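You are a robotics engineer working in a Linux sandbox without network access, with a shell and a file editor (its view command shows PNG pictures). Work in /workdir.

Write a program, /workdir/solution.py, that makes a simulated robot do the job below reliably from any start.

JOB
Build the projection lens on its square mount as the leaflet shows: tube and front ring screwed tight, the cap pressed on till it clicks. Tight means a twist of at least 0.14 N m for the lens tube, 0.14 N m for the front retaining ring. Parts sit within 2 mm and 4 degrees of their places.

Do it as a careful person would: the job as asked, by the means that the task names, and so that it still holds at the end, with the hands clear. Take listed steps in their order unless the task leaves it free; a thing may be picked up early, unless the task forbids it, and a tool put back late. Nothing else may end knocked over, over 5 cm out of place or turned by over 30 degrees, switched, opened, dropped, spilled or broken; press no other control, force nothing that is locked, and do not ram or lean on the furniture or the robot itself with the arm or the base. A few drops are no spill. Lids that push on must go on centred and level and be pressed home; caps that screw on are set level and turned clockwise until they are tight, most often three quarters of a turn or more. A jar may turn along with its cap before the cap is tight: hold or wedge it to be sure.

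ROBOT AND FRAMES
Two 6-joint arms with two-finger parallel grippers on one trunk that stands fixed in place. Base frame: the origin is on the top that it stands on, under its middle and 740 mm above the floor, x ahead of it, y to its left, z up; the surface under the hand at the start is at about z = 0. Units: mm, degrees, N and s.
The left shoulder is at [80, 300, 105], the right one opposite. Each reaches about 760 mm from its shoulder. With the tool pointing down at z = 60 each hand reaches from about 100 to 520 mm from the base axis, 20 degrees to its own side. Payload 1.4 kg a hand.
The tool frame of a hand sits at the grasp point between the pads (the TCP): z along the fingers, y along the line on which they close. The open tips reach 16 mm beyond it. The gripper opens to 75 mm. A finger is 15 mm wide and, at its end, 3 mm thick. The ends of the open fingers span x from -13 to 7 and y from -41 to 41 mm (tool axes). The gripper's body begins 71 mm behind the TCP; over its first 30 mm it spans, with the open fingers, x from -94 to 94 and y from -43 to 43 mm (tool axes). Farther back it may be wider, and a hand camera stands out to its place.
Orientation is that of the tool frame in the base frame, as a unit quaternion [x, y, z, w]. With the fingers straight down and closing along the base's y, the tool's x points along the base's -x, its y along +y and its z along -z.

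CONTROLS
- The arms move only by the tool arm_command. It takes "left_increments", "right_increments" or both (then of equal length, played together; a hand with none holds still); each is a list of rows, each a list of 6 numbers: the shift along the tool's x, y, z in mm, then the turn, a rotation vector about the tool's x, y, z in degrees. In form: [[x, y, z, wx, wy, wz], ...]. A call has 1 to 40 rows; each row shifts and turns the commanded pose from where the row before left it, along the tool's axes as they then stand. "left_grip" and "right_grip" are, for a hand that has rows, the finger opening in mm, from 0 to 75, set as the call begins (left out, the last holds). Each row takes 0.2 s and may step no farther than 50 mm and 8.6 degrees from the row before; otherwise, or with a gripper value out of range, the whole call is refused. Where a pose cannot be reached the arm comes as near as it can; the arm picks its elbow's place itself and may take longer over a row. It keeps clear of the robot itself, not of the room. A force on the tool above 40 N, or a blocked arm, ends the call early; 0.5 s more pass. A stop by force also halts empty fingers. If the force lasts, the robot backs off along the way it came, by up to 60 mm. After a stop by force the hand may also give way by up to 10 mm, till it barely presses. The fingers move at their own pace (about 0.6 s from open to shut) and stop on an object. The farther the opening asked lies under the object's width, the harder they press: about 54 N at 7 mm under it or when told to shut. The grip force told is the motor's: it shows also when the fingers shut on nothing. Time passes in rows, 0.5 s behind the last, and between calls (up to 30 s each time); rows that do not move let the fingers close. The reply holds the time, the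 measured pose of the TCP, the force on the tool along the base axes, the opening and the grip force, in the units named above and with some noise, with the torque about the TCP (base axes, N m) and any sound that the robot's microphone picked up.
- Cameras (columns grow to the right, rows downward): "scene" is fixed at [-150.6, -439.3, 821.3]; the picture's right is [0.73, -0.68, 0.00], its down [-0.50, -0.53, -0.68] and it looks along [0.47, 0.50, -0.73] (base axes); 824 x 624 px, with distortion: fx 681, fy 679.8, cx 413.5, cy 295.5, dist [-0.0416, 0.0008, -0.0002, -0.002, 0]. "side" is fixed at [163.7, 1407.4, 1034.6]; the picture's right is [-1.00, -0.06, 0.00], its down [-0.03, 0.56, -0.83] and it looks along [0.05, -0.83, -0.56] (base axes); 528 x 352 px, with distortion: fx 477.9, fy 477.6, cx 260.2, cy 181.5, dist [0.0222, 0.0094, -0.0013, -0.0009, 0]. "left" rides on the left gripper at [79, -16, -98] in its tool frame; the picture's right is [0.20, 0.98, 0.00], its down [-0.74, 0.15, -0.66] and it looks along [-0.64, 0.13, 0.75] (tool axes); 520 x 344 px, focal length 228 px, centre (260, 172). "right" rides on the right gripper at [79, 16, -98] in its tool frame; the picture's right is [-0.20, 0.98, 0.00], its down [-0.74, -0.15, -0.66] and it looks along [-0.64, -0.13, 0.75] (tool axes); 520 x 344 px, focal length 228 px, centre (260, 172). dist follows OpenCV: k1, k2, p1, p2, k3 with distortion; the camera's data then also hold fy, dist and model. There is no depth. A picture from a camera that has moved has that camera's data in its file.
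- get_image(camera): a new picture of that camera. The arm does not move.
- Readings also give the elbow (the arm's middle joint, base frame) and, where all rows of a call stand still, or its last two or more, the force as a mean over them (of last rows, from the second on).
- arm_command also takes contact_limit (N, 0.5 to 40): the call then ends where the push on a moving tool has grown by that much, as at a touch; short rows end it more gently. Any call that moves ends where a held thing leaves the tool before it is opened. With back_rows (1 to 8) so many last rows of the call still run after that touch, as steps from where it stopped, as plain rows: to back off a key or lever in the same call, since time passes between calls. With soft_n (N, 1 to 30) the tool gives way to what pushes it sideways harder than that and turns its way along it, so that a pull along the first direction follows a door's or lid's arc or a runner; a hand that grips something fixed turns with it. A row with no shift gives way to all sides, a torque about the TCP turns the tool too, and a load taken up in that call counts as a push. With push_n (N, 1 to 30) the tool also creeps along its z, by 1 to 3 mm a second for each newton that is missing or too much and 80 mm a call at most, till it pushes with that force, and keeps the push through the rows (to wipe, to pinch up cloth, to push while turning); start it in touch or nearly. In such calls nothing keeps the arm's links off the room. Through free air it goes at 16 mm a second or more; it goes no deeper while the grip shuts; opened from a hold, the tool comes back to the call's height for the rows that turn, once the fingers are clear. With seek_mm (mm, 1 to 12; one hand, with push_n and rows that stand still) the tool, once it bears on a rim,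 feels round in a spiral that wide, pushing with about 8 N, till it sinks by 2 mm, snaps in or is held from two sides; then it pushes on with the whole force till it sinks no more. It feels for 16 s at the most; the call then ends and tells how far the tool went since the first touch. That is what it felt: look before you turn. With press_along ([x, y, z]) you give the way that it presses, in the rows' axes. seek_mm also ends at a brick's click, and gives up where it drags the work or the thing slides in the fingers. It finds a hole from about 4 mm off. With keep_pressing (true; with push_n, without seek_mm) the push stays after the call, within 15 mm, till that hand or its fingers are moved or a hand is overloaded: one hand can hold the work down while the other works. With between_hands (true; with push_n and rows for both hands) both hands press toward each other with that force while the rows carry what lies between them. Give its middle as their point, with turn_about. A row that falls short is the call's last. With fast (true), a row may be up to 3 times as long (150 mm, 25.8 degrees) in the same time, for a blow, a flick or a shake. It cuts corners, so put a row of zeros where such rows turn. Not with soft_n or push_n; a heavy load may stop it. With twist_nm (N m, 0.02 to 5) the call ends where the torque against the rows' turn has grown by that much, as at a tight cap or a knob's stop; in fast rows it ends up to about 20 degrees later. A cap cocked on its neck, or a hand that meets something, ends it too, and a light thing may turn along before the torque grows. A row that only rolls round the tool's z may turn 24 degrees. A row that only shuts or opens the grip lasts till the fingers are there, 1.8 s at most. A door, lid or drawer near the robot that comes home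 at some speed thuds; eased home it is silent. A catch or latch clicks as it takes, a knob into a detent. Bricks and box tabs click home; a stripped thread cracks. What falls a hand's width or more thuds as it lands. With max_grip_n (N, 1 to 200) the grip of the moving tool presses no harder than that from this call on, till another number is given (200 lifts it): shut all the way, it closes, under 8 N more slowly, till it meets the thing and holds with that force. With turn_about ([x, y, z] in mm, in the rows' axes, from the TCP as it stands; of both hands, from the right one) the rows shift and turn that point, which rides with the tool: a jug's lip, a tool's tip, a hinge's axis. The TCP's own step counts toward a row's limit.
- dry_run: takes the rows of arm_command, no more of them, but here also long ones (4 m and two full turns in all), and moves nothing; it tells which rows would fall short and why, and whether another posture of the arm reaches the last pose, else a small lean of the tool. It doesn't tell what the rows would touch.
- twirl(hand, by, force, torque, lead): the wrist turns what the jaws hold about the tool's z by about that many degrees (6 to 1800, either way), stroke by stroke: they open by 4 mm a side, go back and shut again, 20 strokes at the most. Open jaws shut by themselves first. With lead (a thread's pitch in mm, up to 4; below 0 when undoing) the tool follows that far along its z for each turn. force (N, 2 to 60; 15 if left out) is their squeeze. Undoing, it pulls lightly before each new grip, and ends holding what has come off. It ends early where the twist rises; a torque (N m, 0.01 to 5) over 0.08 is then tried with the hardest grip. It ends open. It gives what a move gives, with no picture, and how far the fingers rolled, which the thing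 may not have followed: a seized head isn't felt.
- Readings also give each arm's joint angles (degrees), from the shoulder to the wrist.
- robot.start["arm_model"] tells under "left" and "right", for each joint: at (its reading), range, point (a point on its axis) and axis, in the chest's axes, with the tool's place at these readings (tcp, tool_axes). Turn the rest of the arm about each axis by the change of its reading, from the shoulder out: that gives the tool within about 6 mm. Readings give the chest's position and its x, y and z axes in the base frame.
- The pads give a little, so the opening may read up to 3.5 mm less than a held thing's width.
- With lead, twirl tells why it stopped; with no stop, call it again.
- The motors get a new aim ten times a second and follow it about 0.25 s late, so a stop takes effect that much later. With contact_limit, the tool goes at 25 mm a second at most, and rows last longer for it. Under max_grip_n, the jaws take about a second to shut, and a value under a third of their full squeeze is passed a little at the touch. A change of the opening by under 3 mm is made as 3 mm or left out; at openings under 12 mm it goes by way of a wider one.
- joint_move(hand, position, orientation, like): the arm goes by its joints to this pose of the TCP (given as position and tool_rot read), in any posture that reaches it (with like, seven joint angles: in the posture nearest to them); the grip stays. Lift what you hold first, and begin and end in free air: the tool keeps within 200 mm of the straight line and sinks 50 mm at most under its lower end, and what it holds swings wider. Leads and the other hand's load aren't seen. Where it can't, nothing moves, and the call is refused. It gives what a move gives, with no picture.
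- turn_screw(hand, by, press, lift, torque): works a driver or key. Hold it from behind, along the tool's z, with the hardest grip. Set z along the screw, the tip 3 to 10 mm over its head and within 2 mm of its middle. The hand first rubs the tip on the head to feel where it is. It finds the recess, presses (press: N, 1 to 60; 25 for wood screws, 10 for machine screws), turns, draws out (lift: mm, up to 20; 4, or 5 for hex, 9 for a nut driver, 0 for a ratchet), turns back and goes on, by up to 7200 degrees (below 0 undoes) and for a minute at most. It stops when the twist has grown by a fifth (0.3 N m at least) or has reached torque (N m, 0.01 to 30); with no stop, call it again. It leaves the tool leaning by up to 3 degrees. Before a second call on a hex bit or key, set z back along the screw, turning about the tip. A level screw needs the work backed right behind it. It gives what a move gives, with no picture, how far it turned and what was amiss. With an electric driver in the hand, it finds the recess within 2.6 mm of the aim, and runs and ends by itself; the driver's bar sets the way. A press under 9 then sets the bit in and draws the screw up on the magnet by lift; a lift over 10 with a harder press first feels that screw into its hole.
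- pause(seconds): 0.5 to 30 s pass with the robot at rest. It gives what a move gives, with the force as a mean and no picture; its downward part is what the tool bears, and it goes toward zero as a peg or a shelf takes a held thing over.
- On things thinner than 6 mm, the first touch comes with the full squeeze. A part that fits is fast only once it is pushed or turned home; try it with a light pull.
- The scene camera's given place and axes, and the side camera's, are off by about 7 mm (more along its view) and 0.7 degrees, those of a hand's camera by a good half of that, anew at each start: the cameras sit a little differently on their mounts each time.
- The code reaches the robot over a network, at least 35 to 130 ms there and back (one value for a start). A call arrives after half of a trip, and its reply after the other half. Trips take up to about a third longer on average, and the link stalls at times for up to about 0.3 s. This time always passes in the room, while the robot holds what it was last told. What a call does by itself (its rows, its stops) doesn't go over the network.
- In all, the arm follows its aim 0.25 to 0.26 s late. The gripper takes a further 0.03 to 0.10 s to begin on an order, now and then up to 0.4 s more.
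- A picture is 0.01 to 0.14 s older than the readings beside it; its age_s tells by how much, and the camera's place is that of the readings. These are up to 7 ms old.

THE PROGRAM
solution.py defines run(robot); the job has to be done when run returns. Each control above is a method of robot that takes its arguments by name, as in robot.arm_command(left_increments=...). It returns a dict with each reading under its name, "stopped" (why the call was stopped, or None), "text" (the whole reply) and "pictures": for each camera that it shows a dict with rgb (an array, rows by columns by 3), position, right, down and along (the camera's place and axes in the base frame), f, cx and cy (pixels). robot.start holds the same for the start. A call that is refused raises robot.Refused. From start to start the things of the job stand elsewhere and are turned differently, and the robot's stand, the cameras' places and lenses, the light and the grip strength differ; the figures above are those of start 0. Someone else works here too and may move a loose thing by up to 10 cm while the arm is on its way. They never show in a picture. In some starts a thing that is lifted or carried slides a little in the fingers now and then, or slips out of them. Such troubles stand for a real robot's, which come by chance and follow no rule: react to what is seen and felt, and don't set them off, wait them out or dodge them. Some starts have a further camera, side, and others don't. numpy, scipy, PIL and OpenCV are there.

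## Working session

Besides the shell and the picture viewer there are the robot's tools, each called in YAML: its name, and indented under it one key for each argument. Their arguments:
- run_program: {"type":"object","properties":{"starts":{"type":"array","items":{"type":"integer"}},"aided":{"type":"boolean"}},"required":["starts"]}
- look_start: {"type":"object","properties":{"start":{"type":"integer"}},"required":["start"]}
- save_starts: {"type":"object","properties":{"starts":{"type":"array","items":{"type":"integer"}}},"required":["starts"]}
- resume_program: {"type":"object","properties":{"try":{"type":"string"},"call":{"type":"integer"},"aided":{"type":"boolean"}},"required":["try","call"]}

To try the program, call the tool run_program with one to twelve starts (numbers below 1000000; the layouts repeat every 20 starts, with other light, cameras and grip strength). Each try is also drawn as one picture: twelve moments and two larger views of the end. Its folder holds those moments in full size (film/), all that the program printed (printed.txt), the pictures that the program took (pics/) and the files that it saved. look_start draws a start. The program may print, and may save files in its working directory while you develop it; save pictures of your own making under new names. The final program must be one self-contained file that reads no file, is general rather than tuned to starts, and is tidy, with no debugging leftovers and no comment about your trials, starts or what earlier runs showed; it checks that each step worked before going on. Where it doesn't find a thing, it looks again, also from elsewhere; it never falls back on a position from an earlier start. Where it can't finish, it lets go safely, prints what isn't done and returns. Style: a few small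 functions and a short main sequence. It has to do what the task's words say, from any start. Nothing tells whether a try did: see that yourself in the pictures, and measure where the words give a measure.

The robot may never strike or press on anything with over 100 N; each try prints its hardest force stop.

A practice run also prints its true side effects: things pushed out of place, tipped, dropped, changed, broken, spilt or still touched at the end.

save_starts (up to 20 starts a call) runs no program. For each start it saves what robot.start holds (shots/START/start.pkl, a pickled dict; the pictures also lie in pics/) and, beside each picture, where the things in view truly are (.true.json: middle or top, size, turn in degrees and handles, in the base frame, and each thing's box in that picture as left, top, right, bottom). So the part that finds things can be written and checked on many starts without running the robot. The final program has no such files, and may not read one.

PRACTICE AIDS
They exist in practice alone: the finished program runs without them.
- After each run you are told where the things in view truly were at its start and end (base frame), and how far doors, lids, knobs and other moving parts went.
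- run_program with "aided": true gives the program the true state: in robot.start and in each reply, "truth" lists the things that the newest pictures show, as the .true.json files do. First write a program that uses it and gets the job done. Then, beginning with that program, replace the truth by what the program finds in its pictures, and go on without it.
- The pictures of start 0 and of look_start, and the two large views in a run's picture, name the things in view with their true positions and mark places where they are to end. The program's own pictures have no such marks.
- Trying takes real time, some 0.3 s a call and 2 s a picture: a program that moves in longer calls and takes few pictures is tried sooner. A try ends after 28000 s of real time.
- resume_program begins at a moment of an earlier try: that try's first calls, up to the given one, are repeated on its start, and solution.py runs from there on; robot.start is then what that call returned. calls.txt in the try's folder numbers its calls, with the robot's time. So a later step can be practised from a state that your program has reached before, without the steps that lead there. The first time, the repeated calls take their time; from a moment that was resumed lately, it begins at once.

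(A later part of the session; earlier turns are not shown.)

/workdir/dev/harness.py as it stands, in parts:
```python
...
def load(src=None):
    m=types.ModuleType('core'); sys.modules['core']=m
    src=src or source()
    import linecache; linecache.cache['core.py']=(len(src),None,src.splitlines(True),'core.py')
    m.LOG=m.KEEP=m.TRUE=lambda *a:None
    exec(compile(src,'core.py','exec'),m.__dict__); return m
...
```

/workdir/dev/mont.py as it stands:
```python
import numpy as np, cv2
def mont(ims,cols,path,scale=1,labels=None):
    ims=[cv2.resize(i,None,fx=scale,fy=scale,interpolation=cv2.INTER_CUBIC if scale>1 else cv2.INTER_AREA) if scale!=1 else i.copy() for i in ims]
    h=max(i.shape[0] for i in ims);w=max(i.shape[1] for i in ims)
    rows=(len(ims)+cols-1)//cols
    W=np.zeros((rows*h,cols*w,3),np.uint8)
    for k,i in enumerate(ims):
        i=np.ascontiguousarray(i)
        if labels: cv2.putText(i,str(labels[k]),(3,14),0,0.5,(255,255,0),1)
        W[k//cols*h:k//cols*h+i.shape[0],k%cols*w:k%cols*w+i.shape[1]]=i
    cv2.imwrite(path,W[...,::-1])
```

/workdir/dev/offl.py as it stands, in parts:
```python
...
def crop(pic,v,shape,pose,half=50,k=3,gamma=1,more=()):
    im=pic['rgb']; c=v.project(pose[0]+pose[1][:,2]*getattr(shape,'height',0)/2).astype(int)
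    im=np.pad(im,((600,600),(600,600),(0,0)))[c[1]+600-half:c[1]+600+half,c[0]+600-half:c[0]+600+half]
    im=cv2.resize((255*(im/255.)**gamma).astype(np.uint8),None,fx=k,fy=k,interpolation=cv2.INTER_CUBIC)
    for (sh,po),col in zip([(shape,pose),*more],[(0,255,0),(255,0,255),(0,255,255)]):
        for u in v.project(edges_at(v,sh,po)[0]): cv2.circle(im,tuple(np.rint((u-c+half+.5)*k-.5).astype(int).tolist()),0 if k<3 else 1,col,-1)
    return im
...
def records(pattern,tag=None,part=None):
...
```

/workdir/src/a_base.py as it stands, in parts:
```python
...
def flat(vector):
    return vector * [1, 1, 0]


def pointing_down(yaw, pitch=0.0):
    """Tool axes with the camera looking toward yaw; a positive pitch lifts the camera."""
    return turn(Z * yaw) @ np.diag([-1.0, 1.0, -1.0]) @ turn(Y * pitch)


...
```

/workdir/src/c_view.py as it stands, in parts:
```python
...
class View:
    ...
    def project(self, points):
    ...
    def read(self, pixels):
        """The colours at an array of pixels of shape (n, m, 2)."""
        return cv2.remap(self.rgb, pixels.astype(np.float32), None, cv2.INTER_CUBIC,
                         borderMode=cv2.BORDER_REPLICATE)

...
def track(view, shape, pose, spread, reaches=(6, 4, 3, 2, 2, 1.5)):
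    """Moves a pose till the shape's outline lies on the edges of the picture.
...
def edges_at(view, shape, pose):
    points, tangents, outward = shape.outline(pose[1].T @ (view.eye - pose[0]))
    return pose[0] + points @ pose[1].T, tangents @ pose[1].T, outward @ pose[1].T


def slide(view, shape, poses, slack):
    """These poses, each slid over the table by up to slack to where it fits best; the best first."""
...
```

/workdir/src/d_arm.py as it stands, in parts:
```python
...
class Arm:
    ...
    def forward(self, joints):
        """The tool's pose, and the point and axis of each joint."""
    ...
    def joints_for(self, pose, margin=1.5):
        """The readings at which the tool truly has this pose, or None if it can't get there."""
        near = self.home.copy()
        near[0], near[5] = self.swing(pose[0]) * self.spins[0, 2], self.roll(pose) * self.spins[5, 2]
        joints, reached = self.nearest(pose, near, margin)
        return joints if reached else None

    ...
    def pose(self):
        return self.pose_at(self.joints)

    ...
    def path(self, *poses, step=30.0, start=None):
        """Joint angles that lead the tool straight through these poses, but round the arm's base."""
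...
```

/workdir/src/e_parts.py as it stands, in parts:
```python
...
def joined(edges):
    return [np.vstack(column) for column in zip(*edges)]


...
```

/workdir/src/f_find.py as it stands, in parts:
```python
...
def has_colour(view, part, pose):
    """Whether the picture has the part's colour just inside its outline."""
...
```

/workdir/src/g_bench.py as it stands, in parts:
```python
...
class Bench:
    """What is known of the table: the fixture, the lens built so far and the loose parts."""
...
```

```bash
cd /workdir && cat dev/harness.py dev/runner.py dev/offl.py dev/sum.sh dev/seats.py dev/ed.py; ls runs | tail -30; df -h . | tail -1
```

```text
"""dev only: loads src/*.py as one module, records calls, pictures and truth"""
import glob,pickle,types,sys,time,traceback,numpy as np
np.set_printoptions(suppress=True,linewidth=170,precision=2)
def source(): return ''.join(open(f).read() for f in sorted(glob.glob('/workdir/src/*.py')))
def load(src=None):
    m=types.ModuleType('core'); sys.modules['core']=m
    src=src or source()
    import linecache; linecache.cache['core.py']=(len(src),None,src.splitlines(True),'core.py')
    m.LOG=m.KEEP=m.TRUE=lambda *a:None
    exec(compile(src,'core.py','exec'),m.__dict__); return m
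class Rec:
    def __init__(s,robot):
        s.robot=robot;s.start=robot.start;s.Refused=robot.Refused;s.n=0;s.npic=0;s.t=0
        s.truth={t['name']:t for t in robot.start.get('truth',[])}
        s.f=open('log.txt','w',buffering=1); s.data=[]
    def log(s,*a): print(f'[{s.n} p{s.npic} {s.t:.0f}s]',*[np.round(x,2) if isinstance(x,(np.ndarray,float)) else x for x in a],file=s.f)
    def __getattr__(s,k):
        fn=getattr(s.robot,k)
        def call(**a):
            r=fn(**a); s.n+=1; s.t=r.get('t',s.t)
            if k=='get_image': s.npic+=1; s.lastpic=r['pictures'][a['camera']]
            for t in r.get('truth',[]): s.truth[t['name']]=t
            if r.get('stopped') and k!='dry_run': s.log('STOPPED',r['stopped'])
            extra=[l for l in r['text'].split('\n') if not l.startswith(('t:','left_','right_','chest','left joints','right joints','taken'))]
            if extra and k not in('dry_run','get_image'): s.log('TEXT',extra)
            return r
        return call
    def save(s): pickle.dump(dict(data=s.data,start=s.start),open('data.pkl','wb'))
def resumed(C,robot,start):
    """a Bench for a resumed try"""
    rb=Rec(robot); now=robot.start; rb.start=pickle.load(open(f'/workdir/shots/{start}/start.pkl','rb'))
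    B=C.Bench(rb)
    for A in B.arms: A.take(now); A.aim=A.joints.copy()
    return rb,B

def hook(C,robot,quiet=('  desc',)):
    """wires the dev hooks; gives the recording robot"""
    rb=Rec(robot); T=rb.truth
    def LOG(*a):
        if a[0]=='bench': rb.bench=a[1]
        elif a[0] not in quiet: rb.log(*a)
    def TRUE(P):
        if P.name not in T or 'square lens mount' not in T: return ''
        t=T[P.name]; m=np.array(T['square lens mount']['centre'])*[1,1,0]
        return f"T{np.array(t['centre'])-m-[0,0,P.height/2]} {t['tilt']} {t['yaw']}"
    def KEEP(tag,part,arm,view,extra):
        rb.data.append(dict(tag=tag,part=part.name,side=arm.side,pic=rb.lastpic,eye=(view.eye,view.axes),extra=extra,truth=dict(T),pose=arm.pose,camera=arm.camera,width=arm.width,mount=rb.bench.mount,n=rb.n,npic=rb.npic))
    C.LOG,C.TRUE,C.KEEP=LOG,TRUE,KEEP
    return rb
import sys; sys.path.insert(0,'/workdir/dev')
from harness import *
def run(robot):
    src=source(); open('core.py','w').write(src)
    C=load(src); rb=hook(C,robot,())
    try: C.run(rb)
    except Exception: rb.log(traceback.format_exc()); print('EXC')
    rb.log('END'); rb.save()
import sys; sys.path.insert(0,'/workdir/dev')
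from harness import *
from mont import mont
C=load(); globals().update({k:v for k,v in C.__dict__.items() if k[0]!='_'})
def dataset(path):
    P=pickle.load(open(path,'rb'))
    class R: start=P['start']
    B=Bench(R); T={}
    for d in P['data']: T.update(d['truth'])
    for d in P['data']:
        if d['tag']!='scene':
            d['arm']=A=B.arms[d['side']=='right']; A.camera_shifts=d['shifts']
    return B,P['data'],T
def view_of(d):
    if d['tag']=='scene': return View(d['pic'])
    A=d['arm']; return View(d['pic'],compose(A.pose_at(d['joints']),A.camera))
def calibrated(path):
    B,D,T=dataset(path); B.mount=m=(flat(np.array(T['square lens mount']['centre'])),np.eye(3))
    for A in B.arms:
        k=0
        for d in sorted([d for d in D if d.get('arm') is A],key=lambda d:d['tag']):
            A.joints=d['joints']; f=find_fixture(view_of(d),m,36 if k==0 else 10)
            if f.match>(.6 if d['tag']=='cal' else .85): A.learn_joints(f,m); k+=1
    return B,D,T
def crop(pic,v,shape,pose,half=50,k=3,gamma=1,more=()):
    im=pic['rgb']; c=v.project(pose[0]+pose[1][:,2]*getattr(shape,'height',0)/2).astype(int)
    im=np.pad(im,((600,600),(600,600),(0,0)))[c[1]+600-half:c[1]+600+half,c[0]+600-half:c[0]+600+half]
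    im=cv2.resize((255*(im/255.)**gamma).astype(np.uint8),None,fx=k,fy=k,interpolation=cv2.INTER_CUBIC)
    for (sh,po),col in zip([(shape,pose),*more],[(0,255,0),(255,0,255),(0,255,255)]):
        for u in v.project(edges_at(v,sh,po)[0]): cv2.circle(im,tuple(np.rint((u-c+half+.5)*k-.5).astype(int).tolist()),0 if k<3 else 1,col,-1)
    return im
BY={P.name:P for P in PARTS}
def records(pattern,tag=None,part=None):
    for p in sorted(glob.glob(f'/workdir/runs/{pattern}/data.pkl')):
        for d in pickle.load(open(p,'rb'))['data']:
            if (tag is None or d['tag']==tag) and (part is None or d['part']==part.name):
                d['run']=p.split('/')[-2].replace('_start','/'); d['view']=View(d['pic'],d['eye']); d['P']=BY[d['part']]
                T=d['truth']
                if d['part'] in T and 'square lens mount' in T:
                    t=T[d['part']]; d['foot']=np.array(t['centre'])-flat(np.array(T['square lens mount']['centre']))-Z*d['P'].height/2; d['tilt']=t['tilt']
                yield d
#!/bin/bash
# one line per event worth a look
for d in /workdir/runs/$1_*; do echo "== $(basename $d) $(tail -1 $d/log.txt | cut -c1-60)"; grep -e TROUBLE -e SLID -e 'NOT SEATED' -e gone -e STOPPED -e Error -e 'Trouble' -e '^\[.*\]     T' $d/log.txt | grep -v 'torque grew' | cut -c1-${2:-170}; done
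import sys,glob,re,numpy as np
np.set_printoptions(suppress=True,precision=1,linewidth=200)
def vec(s): return np.array(s.replace('[','').replace(']','').split(),float)
rows={}
for f in sorted(glob.glob(f'/workdir/runs/{sys.argv[1]}_*/log.txt')):
    name=None;last=None;desc=[]
    for l in open(f):
        l=l.split(']',1)[1] if l.startswith('[') else l
        if l.startswith(' plan'): name=l.split()[1]
        elif l.startswith('   held'): m=re.search(r'T(\[.*?\]) (\d+)',l); T=vec(m[1]) if m else None; match=float(l.split()[2])
        elif l.startswith('   plate'): seen=vec(re.search(r'seen (\[.*?\])',l)[1]); desc=[]
        elif l.startswith('   desc'): desc.append(vec(re.search(r'(\[.*?\])',l)[1]))
        elif l.startswith('   height'): h=float(l.split()[1]); 
        elif l.startswith('   down') and T is not None:
            m=re.search(r'T(\[.*?\]) (\d+)',l); D=vec(m[1])
            ref=62 if name=='lens' else 5
            near=min(desc,key=lambda d:abs(d[2]-ref))
            rows.setdefault(name,[]).append(f"{f.split('/')[-2][9:]:>3} m{match:.2f} err{seen-T} arm{near[:2]} h{h:5.1f} down{D} {m[2]}")
for k,v in rows.items():
    if len(sys.argv)<3 or k in sys.argv[2:]: print(k); print('\n'.join(v))
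class Ed:
    def __init__(s,p): s.p='/workdir/src/'+p; s.s=open(s.p).read()
    def __enter__(s): return s
    def __exit__(s,e,*a):
        if e is None: open(s.p,'w').write(s.s)
    def rep(s,a,b):
        assert s.s.count(a)==1,(s.s.count(a),a); s.s=s.s.replace(a,b)
    def between(s,a,b,new):
        i=s.s.index(a); j=s.s.index(b,i) if b else len(s.s); s.s=s.s[:i]+new+s.s[j:]
022_start39
023_start0
024_start0
024_start13
024_start2
024_start5
025_start0
025_start1
025_start2
025_start3
025_start4
025_start6
025_start7
025_start8
026_start1
026_start3
026_start8
027_start1
028_start1
028_start10
028_start11
028_start12
028_start14
028_start15
028_start16
028_start17
028_start18
028_start19
028_start8
028_start9
/dev/vda        252G  4.7G   77G   6% /
```

```bash
cd /workdir && dev/sum.sh 028 140 | uniq | awk '/^==/{n=0} {if(n++<14) print}'
```

```text
== 028_start1 [1094 p348 2218s] END
[404 p67 786s]   gone T[ -79. -141.    0.] 0 -61.0
[431 p78 844s]   gone T[ -79. -141.    0.] 0 -61.0
[458 p89 901s]   gone T[ -79. -141.    0.] 0 -61.0
[485 p100 958s]   gone T[ -79. -141.    0.] 0 -61.0
[485 p100 958s] TROUBLE the front retaining ring was not found within reach
[486 p101 958s]     T[ -79. -141.    0.] 0 -61.0
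[491 p102 970s]   NOT SEATED front retaining ring 0.41 [ 1.53 -1.19 76.41] 16.78
[524 p116 1030s]   gone T[ -79. -141.    0.] 0 -61.0
[551 p127 1088s]   gone T[ -79. -141.    0.] 0 -61.0
[578 p138 1145s]   gone T[ -79. -141.    0.] 0 -61.0
[605 p149 1203s]   gone T[ -79. -141.    0.] 0 -61.0
[605 p149 1203s] TROUBLE the front retaining ring was not found within reach
[606 p150 1203s]     T[ -79. -141.    0.] 0 -61.0
== 028_start10 [649 p107 1266s] END
[277 p55 457s] STOPPED stopped in row 6 (right hand): the held thing left the tool; the commanded pose is now the measured one
[277 p55 457s] TROUBLE stopped in row 6 (right hand): the held thing left the tool; the commanded pose is now the measured one
[278 p56 457s]     T[  45.  -343.    -8.5] 94 56.0
[283 p57 468s]   NOT SEATED lens tube 0.42 [ 6.07 -3.85 20.7 ] 15.44
[476 p82 866s]   gone T[-100. -129.    0.] 0 -60.0
[483 p84 884s]   gone T[-100. -129.    0.] 0 -60.0
[490 p86 902s]   gone T[-100. -129.    0.] 0 -60.0
[497 p88 920s]   gone T[-100. -129.    0.] 0 -60.0
[497 p88 920s] TROUBLE the front retaining ring was not found within reach
[498 p89 920s]     T[-100. -129.    0.] 0 -60.0
[503 p90 931s]   NOT SEATED front retaining ring 0.41 [-11.59   0.81  75.89] 28.55
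[510 p92 950s]   gone T[-100. -129.    0.] 0 -60.0
[517 p94 969s]   gone T[-100. -129.    0.] 0 -60.0
== 028_start11 [512 p76 1007s] END
[107 p35 210s]   SLID 0.44
== 028_start12 [564 p120 1194s] END
[79 p24 156s] TROUBLE the fingers did not close on the spacer ring
[80 p25 156s]     T[  17. -258.    0.] 0 -80.0
[85 p26 166s]   NOT SEATED spacer ring 0.54 [-4.71  0.78 35.75] 9.21
[376 p61 744s]   gone T[ -65. -182.    0.] 0 -87.0
[382 p63 758s]   gone T[ -65. -182.    0.] 0 -87.0
[389 p65 776s]   gone T[ -65. -182.    0.] 0 -87.0
[396 p67 795s]   gone T[ -65. -182.    0.] 0 -87.0
[396 p67 795s] TROUBLE the front retaining ring was not found within reach
[397 p68 795s]     T[ -65. -182.    0.] 0 -87.0
[402 p69 804s]   NOT SEATED front retaining ring 0.41 [ 0.88 -2.44 76.75] 17.37
[408 p71 821s]   gone T[ -65. -182.    0.] 0 -87.0
[415 p73 839s]   gone T[ -65. -182.    0.] 0 -87.0
[422 p75 858s]   gone T[ -65. -182.    0.] 0 -87.0
== 028_start14 [581 p79 1126s] END
== 028_start15 [732 p167 1455s] END
[169 p40 315s]   NOT SEATED gold lens cell 0.97 [ 1.2   3.99 45.79] 11.5
[261 p55 469s]   gone T[  85.  -319.    -8.5] 94 -162.0
[486 p81 913s]   gone T[-139. -126.    0.] 0 -85.0
[493 p83 931s]   gone T[-139. -126.    0.] 0 -85.0
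[502 p86 952s]   gone T[-139. -126.    0.] 0 -85.0
[510 p89 967s]   gone T[-139. -126.    0.] 0 -85.0
[510 p89 967s] TROUBLE the front retaining ring was not found within reach
[511 p90 967s]     T[-139. -126.    0.] 0 -85.0
[516 p91 978s]   NOT SEATED front retaining ring 0.35 [ 0.62  3.2  76.31] 12.63
[523 p93 998s]   gone T[-139. -126.    0.] 0 -85.0
[530 p95 1016s]   gone T[-139. -126.    0.] 0 -85.0
[555 p105 1072s]   gone T[-139. -126.    0.] 0 -85.0
[563 p108 1087s]   gone T[-139. -126.    0.] 0 -85.0
== 028_start16 [531 p80 1086s] END
== 028_start17 [474 p74 980s] END
[339 p60 653s] STOPPED stopped in row 1 (right hand): the force on the tool passed its limit at 40 N (the readings are from after the stop);
[339 p60 653s] TROUBLE stopped in row 1 (right hand): the force on the tool passed its limit at 40 N (the readings are from after the stop);
[340 p61 653s]     T[-114.   89.    2.] 3 -176.0
== 028_start18 [579 p86 1213s] END
[133 p39 256s] STOPPED stopped in row 2 (right hand): the held thing left the tool; the commanded pose is now the measured one
[133 p39 256s] TROUBLE stopped in row 2 (right hand): the held thing left the tool; the commanded pose is now the measured one
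[134 p40 256s]     T[-30.   76.    0.5] 0 -160.0
[139 p41 267s]   NOT SEATED gold lens cell 0.41 [-5.36 -6.09 46.53] 11.5
[145 p43 282s]   gone T[ 40.  114.    0.5] 0 -154.0
== 028_start19 [458 p67 900s] END
== 028_start8 [518 p71 1057s] END
[406 p61 796s]   SLID 0.63
== 028_start9 [602 p84 1168s] END
[201 p48 387s]   SLID 0.52
[466 p70 856s]   gone T[ -77. -105.    0.] 0 -76.0
```

```bash
cd /workdir && cat > /tmp/a.py <<'E'
import sys; sys.path.insert(0,'/workdir/dev')
from offl import *
ims=[];lab=[]
for d in records('028_*','pick',FRONT):
    v=d['view']; place=d['extra']
    poses=slide(v,FRONT,[place],15)
    hc=has_colour(v,FRONT,poses[0])
    f=track(v,FRONT,poses[0],[6, 6, 3, 0.005, 0.005, 0.2], (6, 4, 3, 2, 1.5))
    pts,_,out=(e[:48] for e in edges_at(v,FRONT,f.pose))
    inner, outer = (np.median(v.read(v.project(pts + way * out)[None])[0], 0) for way in (-1.7, 6))
    print(d['run'],d['n'],hc,round(f.match,2),has_colour(v,FRONT,f.pose),f.pose[0]-place[0],inner,outer)
    if d['run'] in('028/1','028/12','028/15','028/10','028/8') and sum(l.startswith(d['run']+' ') for l in lab)<2:
        ims.append(crop(d['pic'],v,FRONT,f.pose,half=60,k=3)); lab.append(f"{d['run']} {d['n']}")
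mont(ims,4,'/tmp/m.png',1,lab)
E
python3 /tmp/a.py | awk '{c[$1]++; if(c[$1]<4) print}'
```

```text
028/1 404 True 0.45 True [-4.25 -0.05  0.48] [173.44 168.56 163.84] [107.87 112.09 111.84]
028/1 431 True 0.45 True [-2.66 -0.87  0.66] [172.13 166.94 160.43] [107.79 111.78 111.41]
028/1 458 True 0.5 True [-4.42 -0.05 -0.15] [166.53 162.11 156.55] [104.98 108.36 108.74]
028/10 476 True 0.48 True [ 0.25 -0.23 -0.4 ] [135.23 132.34 127.05] [84.97 88.65 89.52]
028/10 483 True 0.44 True [ 1.97  2.71 -1.88] [138.73 135.44 130.93] [80.41 83.27 84.09]
028/10 490 True 0.44 True [ 2.22  2.16 -1.39] [139.77 137.02 132.71] [84.62 87.68 88.51]
028/11 383 True 0.58 True [ 2.92 -1.96 12.65] [123.14 127.51 121.19] [72.46 79.57 79.8 ]
028/12 376 True 0.49 True [ 2.79 -2.88 -3.96] [144.61 145.13 140.28] [80.93 85.89 87.19]
028/12 382 True 0.46 True [-0.93  3.98  0.17] [137.15 137.25 133.64] [77.4  82.14 83.44]
028/12 389 True 0.47 True [ 0.01  4.3  -1.16] [162.3  162.38 156.91] [88.62 94.36 95.03]
028/14 422 True 0.69 True [2.16 0.43 6.45] [112.6  118.16 118.69] [68.88 77.44 79.9 ]
028/14 448 True 0.6 True [-1.02 -0.72  1.33] [ 98.95 107.25 107.74] [58.58 67.18 71.07]
028/15 486 True 0.31 True [-1.1  -7.    3.06] [130.52 128.54 121.9 ] [70.64 73.4  72.76]
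028/15 493 True 0.4 True [-1.66  1.6  -1.49] [130.84 128.06 123.18] [78.54 81.03 80.67]
028/15 502 True 0.34 True [-4.54  2.86  2.85] [134.42 131.93 127.25] [72.31 74.64 74.68]
028/16 405 True 0.56 True [8.32 1.54 5.05] [128.37 131.39 134.15] [76.11 82.68 88.76]
028/17 349 True 0.58 True [0.3  0.63 2.15] [147.15 148.54 146.42] [ 99.82 107.64 108.9 ]
028/18 428 True 0.63 True [-0.4  -3.17  5.96] [137.43 135.45 127.56] [77.19 80.94 78.92]
028/19 331 True 0.64 True [ 3.03 -1.65  3.04] [124.53 128.24 125.09] [75.06 82.4  84.1 ]
028/8 396 True 0.68 True [ 0.74 -0.17  1.16] [236.36 230.83 226.08] [120.95 122.74 121.42]
028/9 466 True 0.54 True [ 2.28 -5.13  3.64] [118.49 113.74 105.63] [73.17 74.08 71.74]
028/9 473 True 0.07 True [-12.63 -16.68   0.2 ] [91.18 93.51 91.25] [88.96 91.13 88.4 ]
028/9 477 True 0.62 True [-1.93 -1.98  1.51] [131.32 126.68 116.97] [82.63 84.41 81.54]
```

View /tmp/m.png

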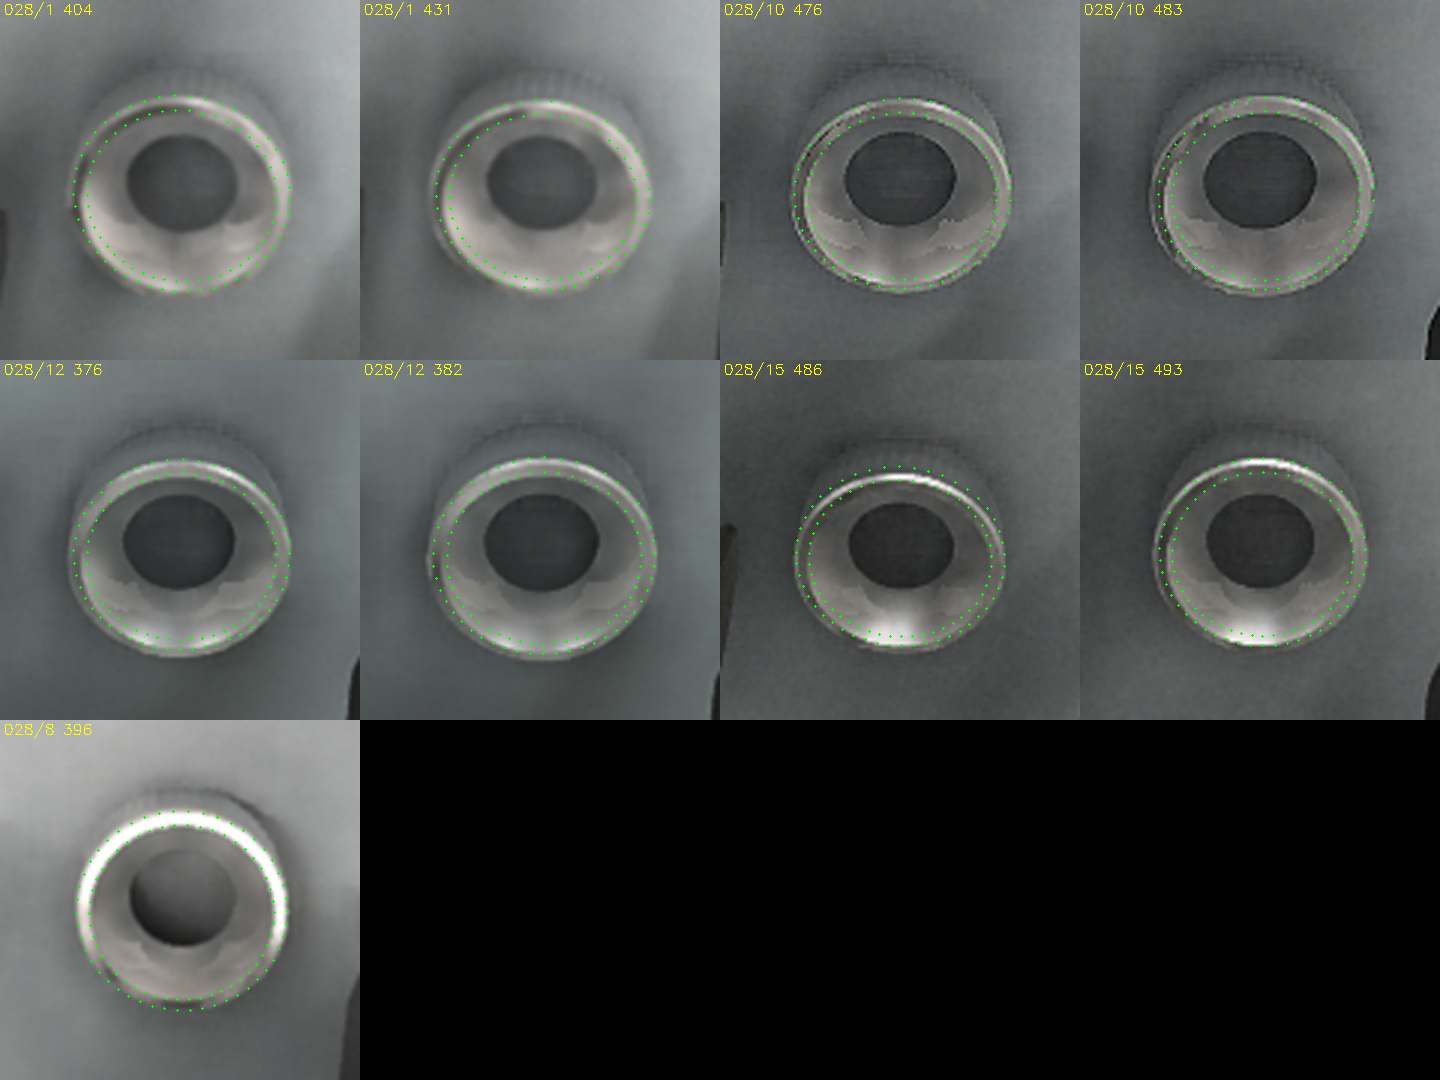

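```bash
cd /workdir && cat > /tmp/a.py <<'E'
import sys; sys.path.insert(0,'/workdir/dev')
from offl import *
class Sh:
    def __init__(s,e,shade): s.e=joined(e); s.shade=shade
    def outline(s,eye): return s.e
D=[]
for d in records('02[458]_*','pick',FRONT):
    if sum(x['run']==d['run'] for x in D)>=2: continue
    v=d['view']; place=d['extra']
    poses=slide(v,FRONT,[place],15)
    f=track(v,FRONT,poses[0],[6, 6, 3, 0.005, 0.005, 0.2], (6, 4, 3, 2, 1.5))
    if f.match<.4: continue
    d['pose']=f.pose; D.append(d)
print(len(D))
z=np.zeros(3,np.float32)
for h in (6,8,9,10,11,12,14):
    row=[]
    for r in (12.5,13,13.5,14,14.5,15):
        sh=Sh([arc(24.1,20,1),arc(r,h,-1)],z)
        row.append(np.mean([track(d['view'],sh,d['pose'],[6,6,3,.005,.005,.2],(4,3,2,1.5)).match for d in D]))
    print(h,np.array(row))
E
python3 /tmp/a.py
```

```text
27
6 [0.54 0.6  0.64 0.63 0.6  0.53]
8 [0.79 0.78 0.6  0.5  0.5  0.51]
9 [0.85 0.7  0.55 0.5  0.48 0.46]
10 [0.79 0.67 0.56 0.49 0.47 0.46]
11 [0.7  0.71 0.58 0.51 0.48 0.47]
12 [0.62 0.67 0.59 0.54 0.49 0.48]
14 [0.54 0.51 0.57 0.57 0.54 0.52]
```

```bash
cd /workdir && grep -v -e '   step' -e travel runs/028_start17/log.txt | sed -n '/plan ribbed/,/plan front/p' | cut -c1-220; grep -v -e '   step' -e travel runs/028_start12/log.txt | sed -n '/plan spacer/,/plan gold/p' | cut -c1-200 | head -24
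```

```text
[305 p58 592s] plan ribbed grip ring left [393.4  303.56  -2.31] False roll 3.94 lean 0.0 [210.24   8.33  32.  ]
[308 p59 600s]   look 0.89 [-1.24 -2.31  0.44] [-0.02  0.01 -0.07] T[ 49. 368.   0.] 0 -105.0
[310 p59 606s]   desc 11.05 [ 3.74  0.5  15.81] [-0.   -0.79 -0.06] [ 3.3 -0.7  1.4]
[311 p59 607s]   desc 3.14 [ 0.97 -0.13  7.83] [-0.12 -0.34 -0.06] [0.3 0.3 1.7]
[312 p59 608s]   desc -1.86 [-0.2   0.37  3.22] [-0.12 -0.34 -0.06] [ 1.  -1.3  2.3]
[313 p59 609s]   desc -5.08 [ 0.71 -0.13  0.02] [-0.12 -0.34 -0.06] [0.6 0.1 2.8]
[314 p59 610s]   grip 6.1 [-0.    0.47 -2.05]
[318 p59 620s]   desc 13.68 [-1.04  0.75 14.83] [-0.06  0.36  0.09] [-4.1  5.4 -2. ]
[319 p59 621s]   desc 9.68 [-1.36  0.84 11.76] [ 0.41  0.49 -0.11] [ 0.1  0.8 -1.8]
[320 p59 622s]   desc 5.68 [ 0.78 -3.07 10.41] [-0.54 -0.03 -0.01] [ 0.4 -1.   1.7]
[321 p59 623s]   desc 1.68 [-0.83 -0.3   5.34] [-0.17  0.16 -0.01] [ 0.3 -1.3  0.5]
[322 p59 624s]   desc -2.32 [-0.21 -1.11  2.48] [-0.48  0.07 -0.01] [-1.6  3.1  0.1]
[323 p59 624s]   desc -6.32 [-0.61 -1.04 -0.71] [-0.54 -0.02 -0.01] [ 1.2 -2.7  2.4]
[324 p59 625s]   desc -10.32 [-0.2  -1.03 -1.01] [-0.54 -0.03 -0.01] [ 0.2 -0.1  3.9]
[327 p59 628s]   put -1.01 [230.05  19.82   2.02]
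[329 p59 632s] plan ribbed grip ring right [230.05  19.82   2.02] False roll 3.62 lean 0.0 None
[332 p60 642s]   look 0.91 [0.61 2.5  1.71] [ 0.02  0.01 -0.05] T[-116.   88.    0.] 0 -171.0
[334 p60 648s]   desc 10.43 [-0.07  1.31 14.43] [ 0.2  -0.24 -0.1 ] [2.2 2.5 2.6]
[335 p60 649s]   desc 3.22 [-0.2  -0.3   7.13] [ 0.24 -0.08  0.06] [-0.2  2.1  1.4]
[336 p60 650s]   desc -1.78 [-0.49  1.09  4.19] [ 0.61 -0.26  0.21] [0.8 0.6 2.6]
[337 p60 650s]   desc -5.97 [0.1  0.09 0.54] [ 0.14 -0.14  0.16] [1.1 2.7 2.4]
[338 p60 651s]   desc -6.51 [ 0.39 -0.11 -0.54] [-0.01 -0.1   0.06] [-1.1  0.1  1.4]
[339 p60 653s] STOPPED stopped in row 1 (right hand): the force on the tool passed its limit at 40 N (the readings are from after the stop); the commanded pose is now the measured one
[339 p60 653s] TEXT ['stops so far: 1, the hardest at 40 N', 'stopped in row 1 (right hand): the force on the tool passed its limit at 40 N (the readings are from after the stop); the commanded pose is now the measured o
[339 p60 653s] TROUBLE stopped in row 1 (right hand): the force on the tool passed its limit at 40 N (the readings are from after the stop); the commanded pose is now the measured one
[340 p61 653s]     T[-114.   89.    2.] 3 -176.0
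[341 p61 654s] TEXT ['stops so far: 1, the hardest at 40 N']
[342 p61 655s] TEXT ['stops so far: 1, the hardest at 40 N']
[343 p61 660s] TEXT ['stops so far: 1, the hardest at 40 N']
[344 p61 663s] TEXT ['stops so far: 1, the hardest at 40 N']
[345 p62 663s]   after ribbed grip ring 0.39 [-0.96 -2.79 -0.42] 0.33 17.51 False T[-116.   89.    0.] 0 -176.0
[346 p62 663s] plan front retaining ring right [ 320.45 -144.9    -4.58] False roll -105.0 lean 0.0 None
[69 p23 120s] plan spacer ring left [ 366.81 -111.28   -0.6 ] False roll 0.0 lean 10.0 None
[73 p24 134s]   look 0.8 [ 5.76 -4.49  8.01] [-0.13 -0.07 -0.07] T[  17. -258.    0.] 0 -80.0
[77 p24 151s]   desc 13.52 [-4.82  5.55  5.21] [2.03 1.65 0.06] [-2.7  3.8 -2.1]
[78 p24 152s]   desc 8.52 [-16.58  25.15  -6.56] [6.75 4.51 0.24] [ 0.3 -1.7 -2.1]
[79 p24 156s]   grip 0.3 [-16.58  24.43   2.59]
[79 p24 156s] TROUBLE the fingers did not close on the spacer ring
[80 p25 156s]     T[  17. -258.    0.] 0 -80.0
[85 p26 166s]   after spacer ring 0.46 [-1.35  2.24  0.35] 0.45 11.96 False T[  17. -258.    0.] 0 -80.0
[85 p26 166s]   NOT SEATED spacer ring 0.54 [-4.71  0.78 35.75] 9.21
[89 p28 176s]   after blue lens cell 0.93 [0.01 0.33 1.  ] 0.95 3.8 True T[ 1.   0.  19.5] 0 89.0
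[90 p28 176s] plan spacer ring left [ 372.07 -115.27   -1.69] False roll 105.0 lean 0.0 None
[95 p29 199s]   look 0.88 [-2.08  0.13  7.2 ] [ 0.   -0.01 -0.  ] T[  17. -258.    0.] 0 -80.0
[98 p29 212s]   desc 8.54 [0.6  0.84 8.26] [0.18 0.14 0.17] [-5.7  7.9 -2.4]
[99 p29 212s]   desc 3.54 [ 0.17 -1.34  6.5 ] [ 0.02 -0.07 -0.09] [ 6.6 -8.8  2. ]
[100 p29 213s]   desc -1.46 [ 0.2  -0.1  -1.11] [0.28 0.18 0.01] [ 4.  -3.4  1. ]
[101 p29 216s]   grip 33.2 [ 0.56  0.32 -5.58]
[105 p30 227s]   held 33.2 0.61 [ 0.64 -0.14 18.92] [-0.13  0.4  -0.34] [ 0.06  0.64 -0.  ] T[ 0.  2. 49.] 1 -160.0
[107 p31 232s]   held 33.2 0.73 [ 0.51  0.27 18.58] [-0.    0.06 -0.01] [ 0.   -0.62 -0.  ] T[-1.  0. 44.] 1 -160.0
[107 p31 232s]   plate 0.8 [-0.02  0.15  0.16] seen [-1.27  0.35 44.17] yaw 0.0
[108 p31 234s]   desc 10.68 [-0.08 -0.56 12.87] [-0.17 -0.18  0.07] [-6.5  4.2 -2.3]
[109 p31 234s]   desc 7.68 [ 0.12 -0.66 12.67] [-0.17 -0.18  0.07] [-2.3  0.7  0. ]
[110 p31 235s]   desc 4.68 [ 0.61 -0.75 10.02] [-0.15 -0.07 -0.19] [-1.7  0.6  0.5]
[111 p31 236s]   desc 1.68 [ 1.81 -1.32  8.48] [-0.09 -0.32 -0.3 ] [ 0.4 -0.2  1.9]
[112 p31 237s]   desc -1.32 [0.06 0.24 4.47] [-0.01  0.02 -0.19] [-1.8 -0.3  1.1]
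```

```bash
cd /workdir && sed -n 70,80p runs/028_start12/calls.txt | cut -c1-400; cat > /tmp/a.py <<'E'
import sys; sys.path.insert(0,'/workdir/dev')
from offl import *
P=pickle.load(open('/workdir/runs/028_start12/data.pkl','rb'))
class R: start=P['start']
B=Bench(R); A=B.arms[0]
print(A.limits/DEG, A.home/DEG, A.points, A.spins)
for r in (400,450,480,490,500,510,520,530,540):
  for pitch in (0,10,-10):
    pose=(A.base+X*r+Z*24, pointing_down(0,pitch*DEG))
    j=A.joints_for(pose)
    if j is not None:
        place,axes,points,spins=A.forward(j)
        sl=np.hstack([np.cross(spins, place - points), 200 * spins])
        print(r,pitch,j/DEG,np.linalg.svd(sl)[1][-1].round(1))
for d in P['data']:
    if d['part']=='spacer ring': print(d['tag'],d['n'],d['pose'][0],norm(flat(d['pose'][0]-A.base)))
E
python3 /tmp/a.py
```

```text
70 123.6 s arm_command
71 128.7 s arm_command
72 133.7 s arm_command
73 133.8 s get_image
74 140.1 s arm_command
75 145.1 s arm_command
76 150.2 s arm_command
77 151.0 s arm_command
78 151.8 s arm_command
79 156.1 s arm_command
80 156.2 s get_image
[[-148.  -88.    2.  -88.    2. -118.]
 [ 173.  118.  175.   88.  178.  118.]] [ 0.52 25.38 76.81 78.48 89.48  0.65] [[ 60.1 300.   64. ]
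 [ 80.1 299.8 104.9]
 [193.2 298.8 343.5]
 [445.4 296.5 350.4]
 [484.  296.1 276. ]
 [444.1 296.2 241.1]] [[ 0.    0.   -1.  ]
 [ 0.01  1.    0.  ]
 [ 0.01  1.    0.  ]
 [ 0.01  1.    0.  ]
 [ 1.   -0.01 -0.01]
 [ 0.01  0.01  1.  ]]
400 0 [-0.   41.43 71.13 67.44 90.   -0.  ] 62.2
400 10 [-0.   53.74 51.85 84.41 90.    0.  ] 45.9
400 -10 [-0.   31.29 86.75 51.96 90.   -0.  ] 72.0
450 0 [-0.   57.33 42.59 80.07 90.    0.  ] 33.8
450 -10 [-0.   43.27 67.06 59.67 90.    0.  ] 55.9
480 -10 [-0.   52.45 50.76 66.8  90.    0.  ] 40.7
490 -10 [-0.   56.39 43.46 70.15 90.    0.  ] 33.4
500 -10 [-0.   61.51 33.72 74.77 90.    0.  ] 23.0
pick 73 [ 366.89 -111.34   61.61] 513.1463187071804
trouble 80 [354.72 -89.62  34.31] 488.47054333416094
after 85 [348.32 146.49  94.39] 326.5533516340976
pick 95 [ 369.87 -113.73   50.47] 516.8459026102036
held 105 [349.52 148.03  68.49] 326.8862720870048
held 107 [348.16 146.77  62.91] 326.2794045670457
down 116 [349.62 146.69  52.41] 327.6078137467407
after 120 [351.11 145.9   93.88] 329.29529032791083
```

```bash
cd /workdir && cat > /tmp/b.py <<'E'
import sys; sys.path.insert(0,'/workdir/dev')
from offl import *
ims=[];lab=[]
for d in records('02[58]_*','after',GRIP):
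    v=d['view']; fx=d['extra']
    ims.append(crop(d['pic'],v,GRIP,(fx[0]+GRIP.home*Z,np.eye(3)),half=70,k=2)); lab.append(f"{d['run']} {d['n']} {d.get('foot')}")
mont(ims,6,'/tmp/m.png',1,lab)
E
python3 /tmp/b.py; ls runs/028_start17/pics | sed -n 115,125p
```

```text
254_right.json
254_right.png
256_right.json
256_right.png
285_right.json
285_right.png
289_right.json
289_right.png
344_right.json
344_right.png
351_left.json
```

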